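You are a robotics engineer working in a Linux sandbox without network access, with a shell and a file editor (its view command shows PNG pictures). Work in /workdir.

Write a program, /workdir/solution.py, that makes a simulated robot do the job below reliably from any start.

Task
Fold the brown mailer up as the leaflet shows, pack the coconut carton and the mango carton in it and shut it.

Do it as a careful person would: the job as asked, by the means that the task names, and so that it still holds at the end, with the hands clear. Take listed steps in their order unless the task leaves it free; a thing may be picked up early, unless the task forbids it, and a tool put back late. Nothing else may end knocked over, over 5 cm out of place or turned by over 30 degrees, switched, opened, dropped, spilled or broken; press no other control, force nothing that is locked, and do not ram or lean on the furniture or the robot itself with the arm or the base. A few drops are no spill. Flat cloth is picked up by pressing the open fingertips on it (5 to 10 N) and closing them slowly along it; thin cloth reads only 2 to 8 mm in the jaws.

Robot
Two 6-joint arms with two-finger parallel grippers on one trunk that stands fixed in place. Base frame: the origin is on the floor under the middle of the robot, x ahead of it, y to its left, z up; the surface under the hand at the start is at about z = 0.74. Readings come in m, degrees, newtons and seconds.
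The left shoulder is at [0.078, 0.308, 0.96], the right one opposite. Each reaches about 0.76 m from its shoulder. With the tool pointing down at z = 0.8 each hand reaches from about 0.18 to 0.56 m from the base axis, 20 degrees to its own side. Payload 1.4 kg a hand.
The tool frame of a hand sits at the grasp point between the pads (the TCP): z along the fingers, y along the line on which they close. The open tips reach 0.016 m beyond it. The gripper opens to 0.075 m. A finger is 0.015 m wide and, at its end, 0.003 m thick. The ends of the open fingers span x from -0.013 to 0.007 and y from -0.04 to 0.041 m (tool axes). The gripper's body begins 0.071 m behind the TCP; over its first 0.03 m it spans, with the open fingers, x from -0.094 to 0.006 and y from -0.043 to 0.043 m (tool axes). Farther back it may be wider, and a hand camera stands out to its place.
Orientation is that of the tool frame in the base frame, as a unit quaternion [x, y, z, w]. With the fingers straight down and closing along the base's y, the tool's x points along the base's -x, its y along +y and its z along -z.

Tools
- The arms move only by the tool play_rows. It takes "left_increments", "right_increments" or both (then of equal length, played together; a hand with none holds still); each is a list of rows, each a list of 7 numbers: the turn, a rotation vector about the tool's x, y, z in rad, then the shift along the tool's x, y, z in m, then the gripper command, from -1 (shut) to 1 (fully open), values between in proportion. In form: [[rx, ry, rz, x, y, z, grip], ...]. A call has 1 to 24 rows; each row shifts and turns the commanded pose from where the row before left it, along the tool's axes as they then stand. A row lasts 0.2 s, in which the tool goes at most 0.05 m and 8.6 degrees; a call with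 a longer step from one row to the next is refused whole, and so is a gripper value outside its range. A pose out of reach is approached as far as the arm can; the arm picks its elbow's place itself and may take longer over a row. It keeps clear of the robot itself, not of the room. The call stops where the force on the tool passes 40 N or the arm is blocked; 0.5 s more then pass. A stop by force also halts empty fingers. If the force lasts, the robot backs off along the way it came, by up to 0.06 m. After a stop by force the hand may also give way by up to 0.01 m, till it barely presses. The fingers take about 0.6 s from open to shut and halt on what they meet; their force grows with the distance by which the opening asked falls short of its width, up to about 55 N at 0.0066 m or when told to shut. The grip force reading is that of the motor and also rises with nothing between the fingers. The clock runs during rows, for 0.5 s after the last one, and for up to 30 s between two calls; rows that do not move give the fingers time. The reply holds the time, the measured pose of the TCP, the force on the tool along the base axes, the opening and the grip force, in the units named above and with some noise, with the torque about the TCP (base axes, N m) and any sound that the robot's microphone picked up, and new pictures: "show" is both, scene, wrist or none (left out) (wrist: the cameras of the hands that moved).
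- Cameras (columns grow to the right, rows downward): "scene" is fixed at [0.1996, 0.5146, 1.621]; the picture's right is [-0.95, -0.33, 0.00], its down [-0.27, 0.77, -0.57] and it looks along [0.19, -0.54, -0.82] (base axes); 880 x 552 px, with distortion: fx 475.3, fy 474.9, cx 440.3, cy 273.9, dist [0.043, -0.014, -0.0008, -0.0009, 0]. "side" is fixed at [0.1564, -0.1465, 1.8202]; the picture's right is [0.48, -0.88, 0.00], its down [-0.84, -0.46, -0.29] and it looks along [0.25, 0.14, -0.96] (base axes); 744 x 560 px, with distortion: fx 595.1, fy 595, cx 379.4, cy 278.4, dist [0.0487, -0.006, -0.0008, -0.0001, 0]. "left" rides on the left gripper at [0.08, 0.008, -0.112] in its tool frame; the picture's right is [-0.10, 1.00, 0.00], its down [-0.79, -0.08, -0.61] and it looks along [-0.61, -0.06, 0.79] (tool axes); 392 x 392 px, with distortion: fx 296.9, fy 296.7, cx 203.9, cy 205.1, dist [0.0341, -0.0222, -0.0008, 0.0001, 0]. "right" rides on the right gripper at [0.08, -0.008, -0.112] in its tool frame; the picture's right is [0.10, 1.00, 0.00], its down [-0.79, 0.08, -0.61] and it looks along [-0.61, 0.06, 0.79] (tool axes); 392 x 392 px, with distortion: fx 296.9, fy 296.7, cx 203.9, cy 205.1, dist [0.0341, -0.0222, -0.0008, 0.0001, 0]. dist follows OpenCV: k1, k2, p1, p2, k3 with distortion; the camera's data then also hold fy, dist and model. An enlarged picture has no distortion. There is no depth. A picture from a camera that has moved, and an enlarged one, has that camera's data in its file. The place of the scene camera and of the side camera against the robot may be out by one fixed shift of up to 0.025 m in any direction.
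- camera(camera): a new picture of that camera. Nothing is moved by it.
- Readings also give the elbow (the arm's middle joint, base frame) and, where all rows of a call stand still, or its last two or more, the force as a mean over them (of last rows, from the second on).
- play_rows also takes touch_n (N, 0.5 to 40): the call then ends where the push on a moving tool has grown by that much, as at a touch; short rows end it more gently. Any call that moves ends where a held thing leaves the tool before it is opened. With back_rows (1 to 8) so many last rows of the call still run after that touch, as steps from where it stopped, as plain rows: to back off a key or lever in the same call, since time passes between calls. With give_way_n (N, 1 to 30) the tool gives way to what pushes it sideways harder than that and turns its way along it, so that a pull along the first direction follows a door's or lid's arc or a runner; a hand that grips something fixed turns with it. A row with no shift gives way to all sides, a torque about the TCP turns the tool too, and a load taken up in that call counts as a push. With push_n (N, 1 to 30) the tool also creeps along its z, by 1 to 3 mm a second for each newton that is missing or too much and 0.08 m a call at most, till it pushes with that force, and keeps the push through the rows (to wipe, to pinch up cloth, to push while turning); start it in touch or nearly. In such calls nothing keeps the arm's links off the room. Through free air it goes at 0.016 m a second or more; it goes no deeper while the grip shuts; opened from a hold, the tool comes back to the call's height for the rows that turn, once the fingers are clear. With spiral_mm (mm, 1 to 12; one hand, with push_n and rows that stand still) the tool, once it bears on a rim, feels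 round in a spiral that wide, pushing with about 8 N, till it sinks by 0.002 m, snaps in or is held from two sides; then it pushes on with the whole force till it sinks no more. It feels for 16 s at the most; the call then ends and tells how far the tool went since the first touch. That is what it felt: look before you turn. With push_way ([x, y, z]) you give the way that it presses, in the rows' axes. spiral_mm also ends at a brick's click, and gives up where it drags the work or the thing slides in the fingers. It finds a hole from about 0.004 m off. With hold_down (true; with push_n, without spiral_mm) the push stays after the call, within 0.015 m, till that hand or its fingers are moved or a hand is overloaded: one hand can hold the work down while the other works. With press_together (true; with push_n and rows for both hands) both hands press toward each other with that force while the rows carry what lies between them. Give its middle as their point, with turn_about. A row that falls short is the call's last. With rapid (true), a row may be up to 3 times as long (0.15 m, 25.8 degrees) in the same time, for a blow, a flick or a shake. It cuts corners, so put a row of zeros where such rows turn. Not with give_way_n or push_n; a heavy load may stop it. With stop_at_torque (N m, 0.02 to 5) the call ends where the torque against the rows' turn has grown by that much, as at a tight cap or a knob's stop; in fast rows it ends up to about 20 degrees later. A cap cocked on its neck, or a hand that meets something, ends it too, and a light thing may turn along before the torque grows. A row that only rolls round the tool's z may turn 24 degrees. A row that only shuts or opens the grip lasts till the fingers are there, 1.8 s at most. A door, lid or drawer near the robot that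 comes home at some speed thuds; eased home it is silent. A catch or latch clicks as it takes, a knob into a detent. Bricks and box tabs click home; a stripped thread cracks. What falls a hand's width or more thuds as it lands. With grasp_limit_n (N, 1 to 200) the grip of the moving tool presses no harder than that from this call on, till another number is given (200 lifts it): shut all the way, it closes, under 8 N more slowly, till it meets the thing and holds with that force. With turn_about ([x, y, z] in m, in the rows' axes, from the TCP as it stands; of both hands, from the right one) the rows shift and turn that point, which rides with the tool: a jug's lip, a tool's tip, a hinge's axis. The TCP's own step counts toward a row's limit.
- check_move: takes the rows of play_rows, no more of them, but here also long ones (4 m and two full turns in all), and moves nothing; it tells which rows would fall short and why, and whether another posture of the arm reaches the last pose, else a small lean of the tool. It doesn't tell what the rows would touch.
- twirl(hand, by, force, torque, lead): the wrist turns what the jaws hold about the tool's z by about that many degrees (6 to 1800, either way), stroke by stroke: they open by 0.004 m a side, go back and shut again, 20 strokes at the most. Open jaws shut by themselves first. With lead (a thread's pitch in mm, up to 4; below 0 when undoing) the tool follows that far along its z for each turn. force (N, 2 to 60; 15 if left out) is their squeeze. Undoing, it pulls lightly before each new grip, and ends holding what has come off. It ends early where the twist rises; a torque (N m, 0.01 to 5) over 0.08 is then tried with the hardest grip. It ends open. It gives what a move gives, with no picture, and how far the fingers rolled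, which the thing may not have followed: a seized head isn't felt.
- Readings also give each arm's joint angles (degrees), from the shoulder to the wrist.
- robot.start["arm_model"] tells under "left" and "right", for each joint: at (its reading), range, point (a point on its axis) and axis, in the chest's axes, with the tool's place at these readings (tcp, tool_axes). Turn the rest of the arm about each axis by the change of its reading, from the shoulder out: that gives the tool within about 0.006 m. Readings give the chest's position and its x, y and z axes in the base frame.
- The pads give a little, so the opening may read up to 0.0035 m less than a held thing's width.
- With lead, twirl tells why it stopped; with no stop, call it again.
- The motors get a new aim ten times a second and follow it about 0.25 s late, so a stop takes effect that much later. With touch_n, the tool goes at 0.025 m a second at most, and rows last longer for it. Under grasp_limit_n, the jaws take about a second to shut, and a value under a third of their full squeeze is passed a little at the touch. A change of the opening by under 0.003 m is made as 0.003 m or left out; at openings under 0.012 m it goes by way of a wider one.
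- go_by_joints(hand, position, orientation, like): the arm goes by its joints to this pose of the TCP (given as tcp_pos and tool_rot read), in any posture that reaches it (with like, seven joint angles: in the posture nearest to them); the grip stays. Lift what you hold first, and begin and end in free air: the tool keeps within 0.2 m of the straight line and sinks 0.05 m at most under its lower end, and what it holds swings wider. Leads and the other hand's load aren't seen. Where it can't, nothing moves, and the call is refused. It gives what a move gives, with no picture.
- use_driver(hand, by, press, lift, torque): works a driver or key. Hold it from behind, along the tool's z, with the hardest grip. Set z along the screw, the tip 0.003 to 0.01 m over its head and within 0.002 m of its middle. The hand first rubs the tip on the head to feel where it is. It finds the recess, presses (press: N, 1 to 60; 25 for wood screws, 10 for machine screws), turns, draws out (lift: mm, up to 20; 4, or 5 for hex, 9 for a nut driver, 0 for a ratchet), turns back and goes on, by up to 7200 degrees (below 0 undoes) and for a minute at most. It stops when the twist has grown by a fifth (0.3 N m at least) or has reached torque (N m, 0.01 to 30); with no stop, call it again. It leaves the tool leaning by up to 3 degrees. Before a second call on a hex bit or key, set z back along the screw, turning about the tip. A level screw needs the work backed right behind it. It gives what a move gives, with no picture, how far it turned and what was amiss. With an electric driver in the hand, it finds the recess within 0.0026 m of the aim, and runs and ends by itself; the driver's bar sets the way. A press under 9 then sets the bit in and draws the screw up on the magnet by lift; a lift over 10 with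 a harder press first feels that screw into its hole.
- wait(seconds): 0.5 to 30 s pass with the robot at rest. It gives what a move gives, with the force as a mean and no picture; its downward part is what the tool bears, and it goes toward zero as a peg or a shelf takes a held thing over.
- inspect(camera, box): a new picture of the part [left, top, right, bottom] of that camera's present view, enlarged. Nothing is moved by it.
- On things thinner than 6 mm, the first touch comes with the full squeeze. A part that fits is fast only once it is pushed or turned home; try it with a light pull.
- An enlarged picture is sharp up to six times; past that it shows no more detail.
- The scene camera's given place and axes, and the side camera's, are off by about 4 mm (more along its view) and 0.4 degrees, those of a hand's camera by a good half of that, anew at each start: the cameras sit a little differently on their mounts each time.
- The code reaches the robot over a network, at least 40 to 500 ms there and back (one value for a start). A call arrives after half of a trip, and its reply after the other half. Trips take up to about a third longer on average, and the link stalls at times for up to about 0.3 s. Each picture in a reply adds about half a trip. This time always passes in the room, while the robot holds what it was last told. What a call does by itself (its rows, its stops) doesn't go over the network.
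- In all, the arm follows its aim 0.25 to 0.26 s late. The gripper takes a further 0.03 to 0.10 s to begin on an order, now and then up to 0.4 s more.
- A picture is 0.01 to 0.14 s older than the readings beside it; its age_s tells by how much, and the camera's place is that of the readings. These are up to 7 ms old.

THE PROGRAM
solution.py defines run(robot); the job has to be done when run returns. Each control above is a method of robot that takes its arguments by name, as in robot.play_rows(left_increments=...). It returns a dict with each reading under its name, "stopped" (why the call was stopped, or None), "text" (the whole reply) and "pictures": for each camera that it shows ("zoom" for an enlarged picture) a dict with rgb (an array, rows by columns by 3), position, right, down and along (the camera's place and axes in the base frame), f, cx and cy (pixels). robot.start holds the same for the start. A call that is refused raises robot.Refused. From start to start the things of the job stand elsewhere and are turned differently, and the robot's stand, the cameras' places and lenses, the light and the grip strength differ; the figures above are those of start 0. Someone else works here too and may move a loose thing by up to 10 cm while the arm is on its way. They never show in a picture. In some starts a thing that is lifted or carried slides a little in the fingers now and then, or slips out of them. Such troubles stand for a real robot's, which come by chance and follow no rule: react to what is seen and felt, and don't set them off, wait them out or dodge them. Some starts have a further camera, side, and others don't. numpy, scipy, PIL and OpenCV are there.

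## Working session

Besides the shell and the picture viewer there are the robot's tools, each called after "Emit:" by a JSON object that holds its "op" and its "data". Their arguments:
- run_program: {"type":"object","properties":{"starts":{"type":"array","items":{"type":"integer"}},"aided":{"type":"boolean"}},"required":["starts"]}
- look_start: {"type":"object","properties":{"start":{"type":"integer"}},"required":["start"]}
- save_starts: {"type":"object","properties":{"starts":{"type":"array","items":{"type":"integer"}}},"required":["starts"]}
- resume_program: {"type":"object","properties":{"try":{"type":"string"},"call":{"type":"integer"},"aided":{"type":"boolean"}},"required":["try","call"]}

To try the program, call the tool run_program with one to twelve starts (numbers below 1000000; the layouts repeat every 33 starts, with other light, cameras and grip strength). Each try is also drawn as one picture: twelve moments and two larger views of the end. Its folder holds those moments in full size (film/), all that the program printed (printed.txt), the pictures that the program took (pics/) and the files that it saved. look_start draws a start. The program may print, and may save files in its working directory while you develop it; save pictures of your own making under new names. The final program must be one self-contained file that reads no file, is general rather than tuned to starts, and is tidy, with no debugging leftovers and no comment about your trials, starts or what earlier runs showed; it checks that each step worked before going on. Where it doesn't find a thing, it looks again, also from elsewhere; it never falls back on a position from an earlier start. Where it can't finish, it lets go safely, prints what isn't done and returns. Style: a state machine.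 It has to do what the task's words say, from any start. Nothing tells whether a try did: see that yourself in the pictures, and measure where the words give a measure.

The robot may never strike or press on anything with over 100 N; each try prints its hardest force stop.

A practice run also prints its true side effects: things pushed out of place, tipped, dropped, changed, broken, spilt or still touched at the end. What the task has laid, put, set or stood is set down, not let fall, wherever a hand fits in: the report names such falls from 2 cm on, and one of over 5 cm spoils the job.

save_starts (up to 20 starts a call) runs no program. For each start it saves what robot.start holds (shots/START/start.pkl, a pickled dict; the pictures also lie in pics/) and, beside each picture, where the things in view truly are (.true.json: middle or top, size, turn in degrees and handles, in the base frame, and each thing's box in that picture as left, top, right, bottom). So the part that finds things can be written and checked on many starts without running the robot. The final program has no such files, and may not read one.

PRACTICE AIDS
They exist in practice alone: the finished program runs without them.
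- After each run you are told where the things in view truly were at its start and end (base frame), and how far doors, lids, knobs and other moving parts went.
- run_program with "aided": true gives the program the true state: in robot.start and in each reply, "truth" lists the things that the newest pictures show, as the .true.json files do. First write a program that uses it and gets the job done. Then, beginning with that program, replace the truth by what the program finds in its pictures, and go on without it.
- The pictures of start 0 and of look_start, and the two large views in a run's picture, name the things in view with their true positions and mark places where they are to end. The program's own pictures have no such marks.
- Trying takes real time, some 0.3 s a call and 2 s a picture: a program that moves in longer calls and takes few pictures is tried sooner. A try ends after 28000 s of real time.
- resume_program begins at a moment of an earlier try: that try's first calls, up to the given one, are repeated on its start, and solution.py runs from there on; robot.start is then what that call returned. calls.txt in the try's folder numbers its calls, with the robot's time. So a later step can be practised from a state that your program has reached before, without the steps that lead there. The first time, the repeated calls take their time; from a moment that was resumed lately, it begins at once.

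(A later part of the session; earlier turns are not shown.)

```bash
cd /workdir && sed -n 1600,2262p solution.py
```

```text
        return self.look(side, dict.fromkeys(moved)) if shift > 25 else views


# ---------------------------------------------------------------- the job

ROLL_AXES, ROLL_V = attitude(270, 45, 270), 23.0    # the hand leans clear of the upright lid
JAW_ROOT = np.array([6.5, 0.0, -73.0])              # where the jaws cross, from the fingertips
# Where and how a hand bears on the mailer's floor while the other folds: u, v, lean, way of the lean.
FRONT_HOLD = (22, 28, 22, 0)
SIDE_HOLDS = {1: (55, 28, 10, 0), -1: (50, -28, 16, 270)}
SEAT_OPENINGS = (10.0, 9.0, 11.0, 10.0, 8.0, 12.0)     # of jaws that bring a rolled wall's tabs over their slots
WALL_LOOKS = ((45, -15, 125, 0, 0, 0), (140, -20, 125, 0, 0, 0))    # down on a side wall's inside, and its outside
BESIDE_BOX = (260, -20, 8)      # where a hand holds a carton that lies clear of the box
WORK_X = 368.0      # where both hands reach all of the mailer once its front wall is up
# A side's creases with its tabs in their slots, and sprung back after it has been rolled in.
SQUARE = {"outer": 90.0, "rim": 90.0, "inner": 90.0, "front ear": 90.0, "back ear": 90.0}
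SPRUNG = {"outer": 50.0, "rim": 50.0, "inner": 60.0}


class Job(Bench):
    """The steps of the work. A side is 1 for the right and -1 for the left, of the robot and of the mailer."""

    def __init__(self, robot):
        super().__init__(robot)
        self.holds, self.attempt, self.laid = {}, 0, None

    # ---- holding the mailer

    def withdraw(self, side, opening):
        """Eases off, opens, and backs a hand out of the mailer to wait beside it."""
        hand, _ = self.hands(side)
        pose = hand.arm.target()._replace(strain=hand.arm.strain / 4)
        if np.linalg.norm(self.box.local(pose.tip)[:2]) < 260:
            with suppress(Blocked):
                hand.arm.follow([pose], step=6)
                hand.arm.grip(max(opening, pose.opening), grasp_limit_n=200)
            with suppress(Blocked):
                hand.arm.shift(np.clip(190 - pose.tip[2], 60, 100) * unit(UP - pose.axes[:, 2]), step=15)
        self.lift(hand.arm)
        hand.look_from(BOX_LOOKS[0])

    def let_go(self, *sides):
        for side in sides:
            if side in self.holds:
                self.withdraw(side, SPAN if self.holds.pop(side) in ("back ear", "side wall", "front wall") else 0.0)

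    def recover(self):
        """After a mishap: puts back what a hand carries, and gets both hands clear."""
        if self.load:
            with suppress(Failed):
                self.put_back()
        for side in sorted((1, -1), key=lambda side: side in self.holds):
            with suppress(Failed):
                if side in self.holds:
                    self.let_go(side)
                elif self.angles:
                    self.withdraw(side, OPEN if self.load else SPAN)
                else:
                    self.aside(self.hands(side)[0].arm)
        self.load = None

    def changes_hold(self, side, hold):
        """Tells whether a hand has yet to take this hold; if so, all others are given up."""
        if self.holds.get(side) == hold and not (self.attempt and self.hands(side)[0].arm.adrift):
            return False
        self.let_go(1, -1)
        self.holds[side] = hold
        return True

    def hold_floor(self, side, spot):
        if self.changes_hold(side, spot):
            self.hands(side)[0].press(*spot[:2], attitude(270, *spot[2:]))
            self.look(-side, {("front ear", -side): None} if self.angles else {})

    def hold_side_wall(self, side):
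        if self.changes_hold(side, "side wall"):
            hand, _ = self.hands(side)
            over = hand.pose([SIDE_U - RIM / 2, ROLL_V, 30], ROLL_AXES, SPAN)
            hand.arrive([over.moved(hand.vector([0, -30, 85])), over], 2.0)
            self.bear_on_side(hand, 8, 14, 14)
            hand.arm.grip(0, 3, grasp_limit_n=25)
            self.look(-side, {})

    def hold_front_wall(self, side, force=16.0):
        """Grips the front wall near one end and bears down on it."""
        if self.changes_hold(side, "front wall"):
            self.look(side, {})
            hand, _ = self.hands(side)
            grip = hand.pose([42, -WALL_V, 45], attitude(0, 45, 0), 34)
            hand.arrive([grip.moved(hand.vector([50, 0, 70])), grip.moved(hand.vector([24, 0, 28]))])
            hand.arm.follow([grip], step=8, rest=1)
            hand.arm.grip(0, 4, grasp_limit_n=200)
            hand.arm.follow([hand.arm.exerting(grip._replace(opening=0), -force * UP)], step=4, rest=2)
            self.look(-side, {})

    def hold_rim(self, side, force=18.0):
        """Bears down on a side wall's top, clear of the lid's way."""
        if self.changes_hold(side, "rim"):
            self.look(side, {})
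            hand, _ = self.hands(side)
            axes, spot = attitude(270, 35, 0), np.array([SIDE_U - 2, -12, SIDE + CARD])
            hand.go([150, -20, 150], axes)
            hand.come_down(spot + 8 * UP, axes, over=120)
            level = hand.feel(spot, axes)
            if level < spot[2] - 4:
                raise Failed("the fingertips missed the side wall's top")
            hand.arm.follow([hand.pose([*spot[:2], level], axes, force=-0.8 * force * UP)], step=4)
            hand.arm.hold_down(force)
            self.look(-side, {("lid", 0): None, ("tuck", 0): None})

    # ---- the front wall and the ears

    def start_front_wall(self):
        """Peels up the right front ear and lifts the front wall by it."""
        self.hold_floor(-1, FRONT_HOLD)
        hand, _ = self.hands(1)

        def pose(angle, opening, radius=26):
            ear = FRONT_WALL.beside(angle, 38, EAR_U)
            return hand.pose(ear.at(radius, 52), ear.astride(52, FRONT_WALL.along(angle)), opening)

        hand.raise_ear(FRONT_WALL.beside(0, 26, EAR_U), self.angle("front ear", 1))
        hand.arm.follow([pose(0, 12)], step=5)
        hand.arm.follow([pose(0, 0)], rest=3)
        hand.arm.follow([pose(angle, 0) for angle in arc(0, 36 + 4 * self.attempt, 4)], rest=5)
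        hand.arm.follow([pose(angle, 0) for angle in arc(36, 17, 6)] + [pose(17, 24)] * 2 + [pose(17, 24, 75)], step=12)
        hand.rise(70)

    def flatten_front_ear(self):
        """Presses the bent ear flat again, near its foot, where that leaves the wall standing."""
        self.hold_floor(-1, FRONT_HOLD)
        hand, _ = self.hands(1)
        ear, now = FRONT_WALL.beside(self.angle("front"), 13, EAR_U), self.angle("front ear", 1)
        hand.come_down(ear.at(42, max(45, now + 20)), PEEL_AXES, over=70)
        hand.go(ear.at(42, 0, 4), PEEL_AXES, step=5, rest=12)
        hand.rise(70)

    def bend_front_wall(self):
        """Pushes the front wall over with one finger's pad, so far that it will come back to upright."""
        self.hold_floor(-1, FRONT_HOLD)
        hand, _ = self.hands(1)
        crease, now = Crease([24, -WALL_V, HINGE_Z], -BACK, UP), self.angle("front")
        over = min(170, 152 + self.attempt * (now > 72) * np.clip((89.5 - now) / 0.75, 2, 14))

        def pose(angle, load=1.0, clear=0.0):
            axes = spin(RIGHT, 14) @ attitude(0, 36, 0)
            tip = crease.at(WALL, angle, 1) - 10 * crease.along(76) if angle < 76 else crease.at(WALL - 10, angle, 1)
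            force = 4.5 * crease.along(angle + 90) - np.interp(angle, (40, 76), (2, 0)) * crease.along(angle)
            tip[2] = max(tip[2], 5.5)
            return hand.pose(tip - clear * BACK, axes, np.interp(angle, (30, 90), (50, 30)), crease.out, load * force)

        start = pose(now, 0, 10)
        hand.arrive([start.moved((100 - start.tip[2]) * UP), start.moved(8 * UP)], 2.0)
        hand.arm.follow([start], step=4)
        for part in np.array_split(arc(now, over), 5):
            hand.arm.follow([pose(angle) for angle in part], step=6)
        self.link.call("wait", seconds=7)
        hand.arm.follow([pose(angle, np.interp(angle, (over * 0.7, over), (0, 1)))
                         for angle in arc(over, over * 0.5)], step=8)
        hand.arm.shift(hand.vector([25, -4, 50]))

    def draw_nearer(self):
        """Slides the mailer toward the robot, now that its front wall no longer needs the table under it."""
        if self.box.x > WORK_X + 14:
            self.let_go(1, -1)
            way = np.linspace(0, 1, 7)[:, None] * [WORK_X - self.box.x, -self.box.y]
            self.drag([self.box.moved(*each) for each in way], {self.hands(1)[0].arm: 10 * BACK})
            self.box = self.box.moved(*way[-1])
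            self.look(1, {})
        if self.box.x > WORK_X + 18:
            raise Failed("the mailer won't slide")

    def turn_front_ear(self, side):
        """Pushes the ear round near its foot, where that doesn't tip the wall, far enough that it will stay."""
        self.hold_floor(-side, SIDE_HOLDS[side])
        hand, _ = self.hands(side)
        ear, first = FRONT_WALL.beside(self.angle("front") - 2, 8, EAR_U), max(self.angle("front ear", side) - 48, -68)
        over = 150 + 6 * self.attempt

        def pose(angle, load=0.0):
            axes = attitude(np.interp(angle, (30, 150), (205, 250)), 17,
                            np.interp(angle, (0, 90, 150), (295, 355, 385)))
            tip = ear.at(39, angle, np.interp(angle, (0, 70), (4.5, 7.5)))
            return hand.pose([*tip[:2], np.interp(angle, (60, 150), (9, 7))], axes, force=load * ear.along(angle + 90))

        hand.arrive([pose(first).moved(80 * UP), pose(first)], 2.0)
        for part in np.array_split(arc(first + 10, over), 6):
            hand.arm.follow([pose(angle, 2.2) for angle in part], step=8)
        self.link.call("wait", seconds=6)
        hand.arm.follow([pose(angle) for angle in arc(over - 10, 72, 15)], step=12)
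        hand.rise(85)

    def turn_back_ear(self, side):
        """Turns the ear over like a page, far enough that it will stay upright."""
        self.hold_floor(-side, SIDE_HOLDS[side])
        hand, _ = self.hands(side)
        ear = BACK_WALL.beside(0, 30, EAR_U)

        def pose(angle, load):
            axes = attitude(270, np.interp(angle, (52, 85), (38, 12)), 0)
            return hand.pose(ear.at(44, angle, 1.3), axes, SPAN, RIGHT, load * ear.along(angle + 90))

        hand.raise_ear(ear, self.angle("back ear", side))
        hand.arm.follow([pose(angle, 1.8) for angle in arc(56, 150 + 4 * self.attempt)], step=8, rest=2)
        self.link.call("wait", seconds=6)
        hand.arm.follow([pose(angle, 0) for angle in arc(140, 80, 15)], step=12)
        hand.rise(70)

    # ---- the back wall and the side walls

    def bend_side(self, side, over=80.0):
        """Peels up a side strip and swings it nearly upright, so that it stays half up."""
        if side > 0:
            self.hold_floor(-1, SIDE_HOLDS[1])
        else:
            self.hold_side_wall(1)
        hand, _ = self.hands(side)
        outer, rim, inner = (self.angle(name, side) for name in ("outer", "rim", "inner"))

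        def pose(outer, inner, load):
            flap = inner_wall(outer, inner / 3, np.interp(outer, (10, 50), (-5, -14)))
            lean = np.interp(outer + inner, (52, 100), (38, 8))
            axes = spin(RIGHT, np.interp(outer, (10, 45), (0, 28))) @ attitude(270, lean, 0)
            return hand.pose(flap.at(46, outer + inner, 1.3), axes, SPAN, RIGHT, load * flap.along(outer + inner + 90))

        if outer + rim + inner > 20:
            hand.straddle(inner_wall(outer, rim, -5), INNER, outer + rim + inner, 26)
        else:
            # Peeled twice, the inner wall's crease gets so soft that it folds in place of the wall's top.
            if outer + rim + inner < 10 or self.attempt > 1:
                hand.peel(inner_wall(0, 0, -5), INNER, 22, 45 + 2 * self.attempt)
            hand.scoop(inner_wall(0, 0, -5), INNER, 26)
        hand.arm.stroke([pose(each, np.interp(each, (4, 20), (28, 35)), 1.0)
                         for each in arc(max(outer, 4), over, 6)], 5, 10)
        self.link.call("wait", seconds=6)
        hand.arm.follow([pose(each, np.interp(each, (40, over), (8, 30)), 0)
                         for each in arc(over - 6, 36, 10)], step=15)
        hand.rise(140)

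    def raise_back_wall(self):
        """The left hand turns the back wall up by its ear, with new grips on the way, and keeps hold of it."""
        if self.holds.get(-1) == "back ear":
            return
        self.hold_floor(1, SIDE_HOLDS[-1])
        hand, _ = self.hands(-1)

        def pose(angle, lean, opening=0.0, ear=76.0, lift=0.0, press=0.0):
            point = BACK_WALL.beside(angle, 40, EAR_U).at(31 + lift, ear)
            axes = spin(BACK_WALL.along(angle), 90 - ear) @ attitude(270, lean, 270)
            return hand.pose(point, axes, opening, force=-press * UP)

        def turn(start, end, lean):
            hand.arrive([pose(start, lean + 8, 46, 88, 55), pose(start, lean, 46, 88)], 2.0)
            hand.arm.follow([pose(start, lean, opening) for opening in (14, 0)], step=4, rest=4, grasp_limit_n=200)
            hand.arm.stroke([pose(angle, angle - start + lean) for angle in arc(start, end, 4)], 3, 6)

        hand.go([130, 40, 130], attitude(270))
        start = min(self.angle("back"), 70)
        while start < 33:
            end = start + 52
            rest = 0.63 * (end - 16)
            turn(start, end, 2)
            self.link.call("wait", seconds=6)
            hand.arm.follow([pose(angle, angle - start + 2) for angle in arc(end, rest + 3)], step=8)
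            hand.arm.follow([pose(rest + 3, rest - start + 5, 46, ear) for ear in (76, 88)])
            start = rest
        turn(start, 89, start - 37)
        hand.arm.follow([pose(89, 52, press=6)], step=4, rest=2)
        self.holds[-1], self.angles["back ear", -1] = "back ear", 76.0
        self.let_go(1)

    def nudge_front_wall(self):
        """Pushes the front wall upright from outside, as far as its ears let it."""
        hand, _ = self.hands(1)
        crease, axes = Crease([72, -WALL_V, HINGE_Z], -BACK, UP), attitude(215, 17, 330)
        hand.come_down(crease.at(52, 62), axes, over=110)
        hand.arm.follow([hand.pose(crease.at(52, angle, 4.5), axes, force=2 * BACK)
                         for angle in arc(70, 95 + 4 * self.attempt)], step=5, rest=3)
        hand.arm.follow([hand.pose(crease.at(52, 72, 4.5), axes)], step=6)
        hand.rise(110)

    def square_back_wall(self):
        """Turns the hand that holds the back wall about the wall's crease till the wall stands upright."""
        if self.holds.get(-1) != "back ear":
            raise Failed("the back wall isn't held")
        arm = self.hands(-1)[0].arm
        for _ in range(3):
            if abs(self.angle("back") - 88.5) < 2:
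                return
            turn, hinge = spin(self.box.axes[:, 0], 88.5 - self.angle("back")), self.box.world(BACK_WALL.point)
            tip, axes = arm.target()[:2]
            arm.follow([Pose(hinge + turn @ (tip - hinge), turn @ axes, 0.0, arm.strain)], step=4, rest=2)
            self.look(1, {("back", 0): 88.5})
        if abs(self.angle("back") - 88.5) > 4:
< truncated lines 295-375 >
...level(name)), (1, SIDE_U, 0.0)):
            for pitch in range(15, 91, 5):
                foot = min(length, (SIDE + CARD - level) / sind(pitch)) * cosd(pitch)
                yield (face + way * (foot - (length * cosd(pitch) - height * sind(pitch)) / 2),
                       {"pitch": -way * pitch, "level": level})

    def find_at_wall(self, name, hand):
        """Looks down on a hand's side wall for a carton: its frame, its angles, and how well they fit the pictures."""
        shape, yaw, views, found = CARTONS[name], azimuth_of(hand.vector(RIGHT)), [], []
        for place in WALL_LOOKS:
            hand.look_from(place)
            views.append(self.view(hand.arm.name))
        for u, lie in self.lies_at_wall(name):
            frame = Frame(*self.box.world(hand.mirror * [u, 0, 0])[:2], yaw)
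            for reach, turns in ((45, range(-30, 31, 10)), (12, (-5, 0, 5))):
                frame, _ = search(views[int(u > SIDE_U - RIM)], shape, lie, frame, reach, turns, 3.0)
            frame, _, agree = fit(views, shape, frame, lie, 6.0, (12, 8, 5, 3), share=0.2)
            found.append((frame, lie, agree * shape.fills(views, frame, lie)))
        return max(found, key=lambda each: each[2])

    def retrieve(self, name, hand, carton, lie):
        """Takes a carton that has slipped at the box and lays it flat: in its middle, or on the table beside it."""
        u, v, _ = hand.mirror * self.box.local(carton.origin)
        turn, pitch = hand.arm.side * wrap(carton.yaw - azimuth_of(hand.vector(RIGHT))), lie["pitch"]
        inside, table = u < SIDE_U - RIM and lie["level"] < SIDE, hand.pose(BESIDE_BOX, attitude(0))
        if inside:
            # Only in the box's middle does the wrist of an upright hand pass the tuck flap.
            u, tilt = (u, 13) if pitch else (0, 0)
            axes, opening, v, goal = attitude(np.clip(turn, -12, 12), tilt, 270), 62, np.clip(v, -11, 8), (0, -2)
        else:
            axes, opening, goal = attitude(turn, np.clip(-pitch, 20, 35), turn), OPEN, BESIDE_BOX
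        grip = hand.pose([u, v, CARTONS[name].middle(lie) - 2.5], axes, opening)
        hand.arrive([grip.moved((125 - grip.tip[2]) * UP), grip.moved(20 * UP)], 2.0)
        self.pick(Load(name, hand.arm, table), grip)
        self.carry(grip._replace(opening=0).moved(6 * UP), 6)
        # Its lower end comes down first, at its final place, and the carton swivels flat between the pads.
        short = np.sign(pitch) * Carton.SIZE[0] / 2 * (1 - cosd(pitch))
        self.carry(hand.pose([goal[0] - short, goal[1], grip.tip[2] + 6], axes), 10)
        if inside:
            self.lay_in(hand)
        else:
            self.set_down(table)
            self.cartons[name] = Frame(*table.tip[:2], self.box.yaw)

    def lay_in(self, hand):
        """Sets the carton down in the middle of the box, and backs out."""
        name, _, taken = self.load
        self.set_down(hand.pose([0, -1, self.level(name) + taken.tip[2]], attitude(0)), 55)
        self.laid, self.cartons[name] = name, self.box
        hand.go([0, -6, 110], attitude(0), 55, step=15)

    def pack(self, name):
        """Carries a carton low to the box, over its wall, and sets it down in the middle."""
        self.laid = None
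        if self.attempt and np.linalg.norm(self.cartons[name].origin - self.box.origin) < 200:
            hand, _ = self.hands(self.carrier)
            carton, lie, likeness = self.find_at_wall(name, hand)
            if likeness > 0.38:
                self.retrieve(name, hand, carton, lie)
            if self.laid:
                return
            self.lift(hand.arm)
            hand.look_from(BOX_LOOKS[0])
        if self.grasp_of(self.cartons[name], UPRIGHT_GRASP)[0] < 3:
            self.put_aside(name, MAILER.rim(self.box, self.angles))
        self.take(name, UPRIGHT_GRASP)
        _, arm, taken = self.load
        hand, _ = self.hands(arm.side)
        self.carry(taken._replace(opening=0).moved(32 * UP), 12)
        for place in ([270, -25, 40], [180, -20, 40], [176, -18, 94], [60, -8, 94], [0, -2, 94]):
            self.carry(hand.pose(place, attitude(0)))
            arm.learn()
        self.lay_in(hand)

    def is_packed(self, name):
        """Tells whether enough of a carton's colour, against that of the wall, shows in the box's mouth."""
        side, shares = self.carrier, []
        u, v = np.mgrid[-80:81:4, -48:49:4]
        grids = np.stack([u, v, 0 * u + WALL], -1), np.stack([0 * u + side * SIDE_U, v, WALL / 2 + u / 3.5], -1)
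        for view in self.look(side, {}):
            mouth, wall = (view.sample(view.likeness[name], view.camera.project(self.box.world(grid)))
                           for grid in grids)
            shares.append((mouth > np.median(wall) + 0.6).mean())
        return np.mean(shares) > 0.05 and (self.laid == name or self.attempt > 2)

    # ---- the lid

    def fold_wing(self, side):
        """One finger pushes the wing round low down, where the lid stands firm; the jaws then pinch it to the lid."""
        self.hold_front_wall(-side)
        if self.attempt:
            self.look(side, {("wing", side): None, ("lid", 0): None})
        hand, _ = self.hands(side)
        axes, lid, now = attitude(0, 66, 0), self.angle("lid"), self.angle("wing", side)
        gap = 19 - (now > 60) * np.clip(0.9 * (88 - now), 3, 11)

        def pose(angle, load=0.0, opening=56.0):
            wing = LID_HINGE.beside(lid + 1.5 * load * cosd(angle), np.interp(angle, (50, 110), (44, 60)), WING_U)
            return hand.pose(wing.at(41, angle, 3), axes, opening, -BACK, load * wing.along(angle + 90))

        start = pose(min(now, 85) - 42)
        hand.arrive([start.moved(hand.vector([50, 0, 25])), start], 2.0)
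        hand.arm.stroke([pose(angle, 2.5) for angle in arc(min(now, 85) - 20, 115)], 4, 8)
        pinch = LID_HINGE.at(60, lid) + [46, 1.3 - gap / 2, 0]
        hand.arm.follow([hand.pose(pinch + [6, 0, 0], axes, 48), hand.pose(pinch, axes, gap)], step=4, rest=3)
        self.link.call("wait", seconds=6)
        hand.arm.follow([hand.pose(pinch + [4, -4, 0], axes, 50), pose(112), pose(85),
                         pose(85).moved(hand.vector([60, 0, 15]))], step=8)

    def fold_tuck(self):
        """Takes the tuck flap by its corner and turns it forward, while the lid gives way backward."""
        self.hold_front_wall(-1)
        hand, _ = self.hands(1)
        first, last = np.array([self.angle("lid"), self.angle("tuck")]), np.array([-28, 110 + 8 * self.attempt])

        def pose(lid, tuck, opening=0.0, back=0.0, load=0.0):
            axes = spin(RIGHT, lid + tuck) @ attitude(0, 33, 0)
            tip = tuck_flap(lid, 30).at(24, lid + tuck) - back * axes[:, 2]
            return hand.pose(tip, axes, opening, force=-load * LID_HINGE.along(lid + 90))

        hand.go([170, 0, 230], attitude(0, 40, 0), 50)
        hand.arrive([pose(*first, 50, 65), pose(*first, 50)], 2.0)
        hand.arm.grip(0, 4, grasp_limit_n=200)
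        hand.arm.stroke([pose(*each, load=2) for each in np.linspace(first, last, 17)[1:]], 4, 8)
        self.link.call("wait", seconds=6)
        hand.arm.follow([pose(-10, 62), pose(-10, 62, 40)], step=8, rest=2)
        hand.arm.follow([pose(-10, 62, 40, 70)])

    def lower_lid(self):
        """Draws the lid down by its corner, pinches the tuck flap in and leads it behind the front wall."""
        self.hold_rim(-1)
        hand, _ = self.hands(1)
        now, bent = min(self.angle("lid"), 52), np.clip(self.angle("tuck"), 35, 90)

        def load(lid, tuck):
            return (np.interp(tuck, (76, 112), (0, 4.5)) * LID_HINGE.along(lid + tuck + 90)
                    + 2 * LID_HINGE.along(lid + 90))

        def pinch(lid, tuck, radius, pitch):
            """Astride the lid's corner: one fingertip so far out on the tuck flap, the other on the lid."""
            axes = spin(RIGHT, pitch) @ attitude(0, 16, 0)
            front, across, normal = tuck_flap(lid, 0).at(radius, lid + tuck, 2), -axes[:, 1], LID_HINGE.along(lid + 90)
            opening = (LID_HINGE.at(0, lid, 3) - front) @ normal / (across @ normal)
            return hand.pose(front + opening * across, axes, min(OPEN, opening), BACK, load(lid, tuck))

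        def release(lid):
            """The one fingertip stays on the lid; the other keeps above the front wall, and leaves the flap to it."""
            axes = spin(RIGHT, np.interp(lid, (62, 80), (28, 0))) @ attitude(0, 16, 0)
            return hand.pose(LID_HINGE.at(66, lid, 3), axes, np.interp(lid, (70, 80), (49.5, 70)), BACK,
                             load(lid, np.interp(lid, (69, 76), (112, 76))))

        start = pinch(now, bent, 17, np.interp(now, (0, 45), (18, 0)))._replace(strain=np.zeros(6))
        hand.go([150, -20, 240], attitude(0, 35, 0), 30)
        hand.arrive([start.moved(45 * UP), start.moved(10 * UP)], 2.0)
        for way in ([pinch(lid, 76, 17, np.interp(lid, (0, 45), (18, 0))) for lid in arc(now, 46, 4)],
                    [pinch(46, 82, radius, 0) for radius in arc(17, 42, 4)],
                    [pinch(46, tuck, 42, (tuck - 82) / 2.6) for tuck in arc(82, 114 + 3 * self.attempt, 4)],
                    [pinch(lid, 114 + 3 * self.attempt, 42, lid - 34) for lid in arc(46, 62, 3)]
                    + [release(lid) for lid in arc(64, 89, 2)]):
            hand.arm.stroke(way, max(3, len(way) // 4), 4)
        self.link.call("wait", seconds=4)
        hand.rise(150)

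    def lid_is_down(self, least):
        """Tells whether the lid has come down to an angle, with its tuck flap behind the front wall."""
        expected = max(least, 70.0)
        self.look(1, {("lid", 0): expected, ("tuck", 0): 173 - expected})
        lid = self.angle("lid")
        _, v, z = tuck_flap(lid, 0).at(TUCK, lid + min(self.angle("tuck"), 120))
        leeway = np.interp(lid, (68, 84), (3.5, 14))    # a flap outside the wall would stand far off it under a low lid
        return lid > least and z < WALL + 2 and v > -WALL_V - leeway

    def press_lid(self):
        """Presses the lid home near its front edge."""
        self.hold_rim(-1)
        hand, _ = self.hands(1)
        axes, top = attitude(0, 16, 0), SIDE + 90.5 / np.tan(np.radians(max(self.angle("lid"), 55)))
        hand.come_down([0, -34, top + 12], axes, over=top + 35)
        hand.arm.stroke([hand.pose([0, -34, height], axes, force=-(2 + 4 * self.attempt) * UP)
                         for height in arc(max(top, 72) + 4, 67, 3)], 3, 4, rest=2)
        self.link.call("wait", seconds=4)
        hand.rise(130)

    def step_back(self):
        self.let_go(1, -1)
        self.link.call("wait", seconds=5)


# ---------------------------------------------------------------- the state machine

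class State(NamedTuple):
    """A step, its check, how often it may be tried, and the state that follows a miss if that is another."""
    act: Callable
    check: Callable = None
    tries: int = 3
    after_miss: str = None


def shows(side, moved, low, high, give=0.0):
    """A check: a hand looks at the creases just moved, and finds the first of them between two angles."""
    def check(job):
        job.look(side, moved)
        slack = give * job.attempt
        return low - slack <= job.angles[next(iter(moved))] <= high + slack
    return check


def ear_states(side, name):
    return {
        f"turn in the {name} front ear": State(
            partial(Job.turn_front_ear, side=side),
            shows(side, {("front ear", side): 90, ("front", 0): None}, 74, 125, 4), 4),
        f"turn up the {name} back ear": State(
            partial(Job.turn_back_ear, side=side), shows(side, {("back ear", side): 88}, 76, 115, 4), 4)}


def strip_state(side):
    return State(partial(Job.bend_side, side=side),
                 shows(side, {("outer", side): 42, ("inner", side): 12, ("rim", side): 6}, 27, 70, 2), 4)


def wing_state(side):
    return State(partial(Job.fold_wing, side=side), shows(side, {("wing", side): 89}, 81, 118, 2), 4)


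STATES = {
    "find the things": State(Job.survey, tries=4),
    "lay out the blank": State(Job.lay_out, tries=8),
    "measure the blank": State(Job.measure, None, 4, "lay out the blank"),
    "lift the front wall": State(Job.start_front_wall, shows(1, {("front", 0): 15, ("front ear", 1): 28}, 8, 60), 5),
    "flatten its ear": State(Job.flatten_front_ear, shows(1, {("front ear", 1): 8, ("front", 0): 10}, -30, 19, 5)),
    "bend the front wall": State(
        Job.bend_front_wall, shows(1, {("front", 0): 89, ("front ear", 1): -12}, 87, 105, 1), 7),
    "draw the mailer nearer": State(Job.draw_nearer),
    **ear_states(1, "right"),
    "bend the right side": strip_state(1),
    **ear_states(-1, "left"),
    "raise the back wall": State(Job.raise_back_wall, shows(1, {("back", 0): 88}, 72, 104), 8),
    "square the front wall": State(Job.nudge_front_wall, shows(1, {("front", 0): 90, ("back", 0): None}, 86, 100, 3), 6,
                                   "raise the back wall"),
    "square the back wall": State(Job.square_back_wall, None, 5, "raise the back wall"),
    "roll in the right side": State(
        partial(Job.roll_side, side=1), partial(Job.side_stands, side=1), 3, "raise the back wall"),
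    "bend the left side": strip_state(-1),
    "roll in the left side": State(partial(Job.roll_side, side=-1), partial(Job.side_stands, side=-1)),
    **{f"pack the {name} carton": State(partial(Job.pack, name=name), partial(Job.is_packed, name=name), 6)
       for name in CARTONS},
    "fold the left wing": wing_state(-1),
    "fold the right wing": wing_state(1),
    "fold the tuck flap": State(Job.fold_tuck, shows(1, {("tuck", 0): 58, ("lid", 0): -8}, 42, 90, 3)),
    "lower the lid": State(Job.lower_lid, partial(Job.lid_is_down, least=57), 4),
    "press the lid home": State(Job.press_lid, partial(Job.lid_is_down, least=86.5), 5),
    "step back": State(Job.step_back, partial(Job.lid_is_down, least=84.5), 4, "press the lid home"),
}


def advance(job, name, tries):
    """Runs one state and tells the next; None after the last."""
    state, names, done = STATES[name], list(STATES), False
    job.attempt = tries[name]
    tries[name] += 1
    try:
        state.act(job)
        done = True
    except (Failed, ValueError) as trouble:
        print(f"{name}: {trouble}")
        job.recover()
    try:
        done = state.check(job) if state.check else done
    except (Failed, ValueError) as trouble:
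        print(f"{name}: {trouble}")
        job.recover()
        done = False
    return dict(zip(names, names[1:])).get(name) if done else state.after_miss or name


def finish(job, name, tries):
    while name and tries[name] < STATES[name].tries:
        name = advance(job, name, tries)
    if name:
        job.recover()
        print("Not done:", ", ".join(list(STATES)[list(STATES).index(name):]))
    for arm in job.arms:
        with suppress(Failed):
            job.aside(arm)


def run(robot):
    finish(Job(robot), next(iter(STATES)), Counter())
```

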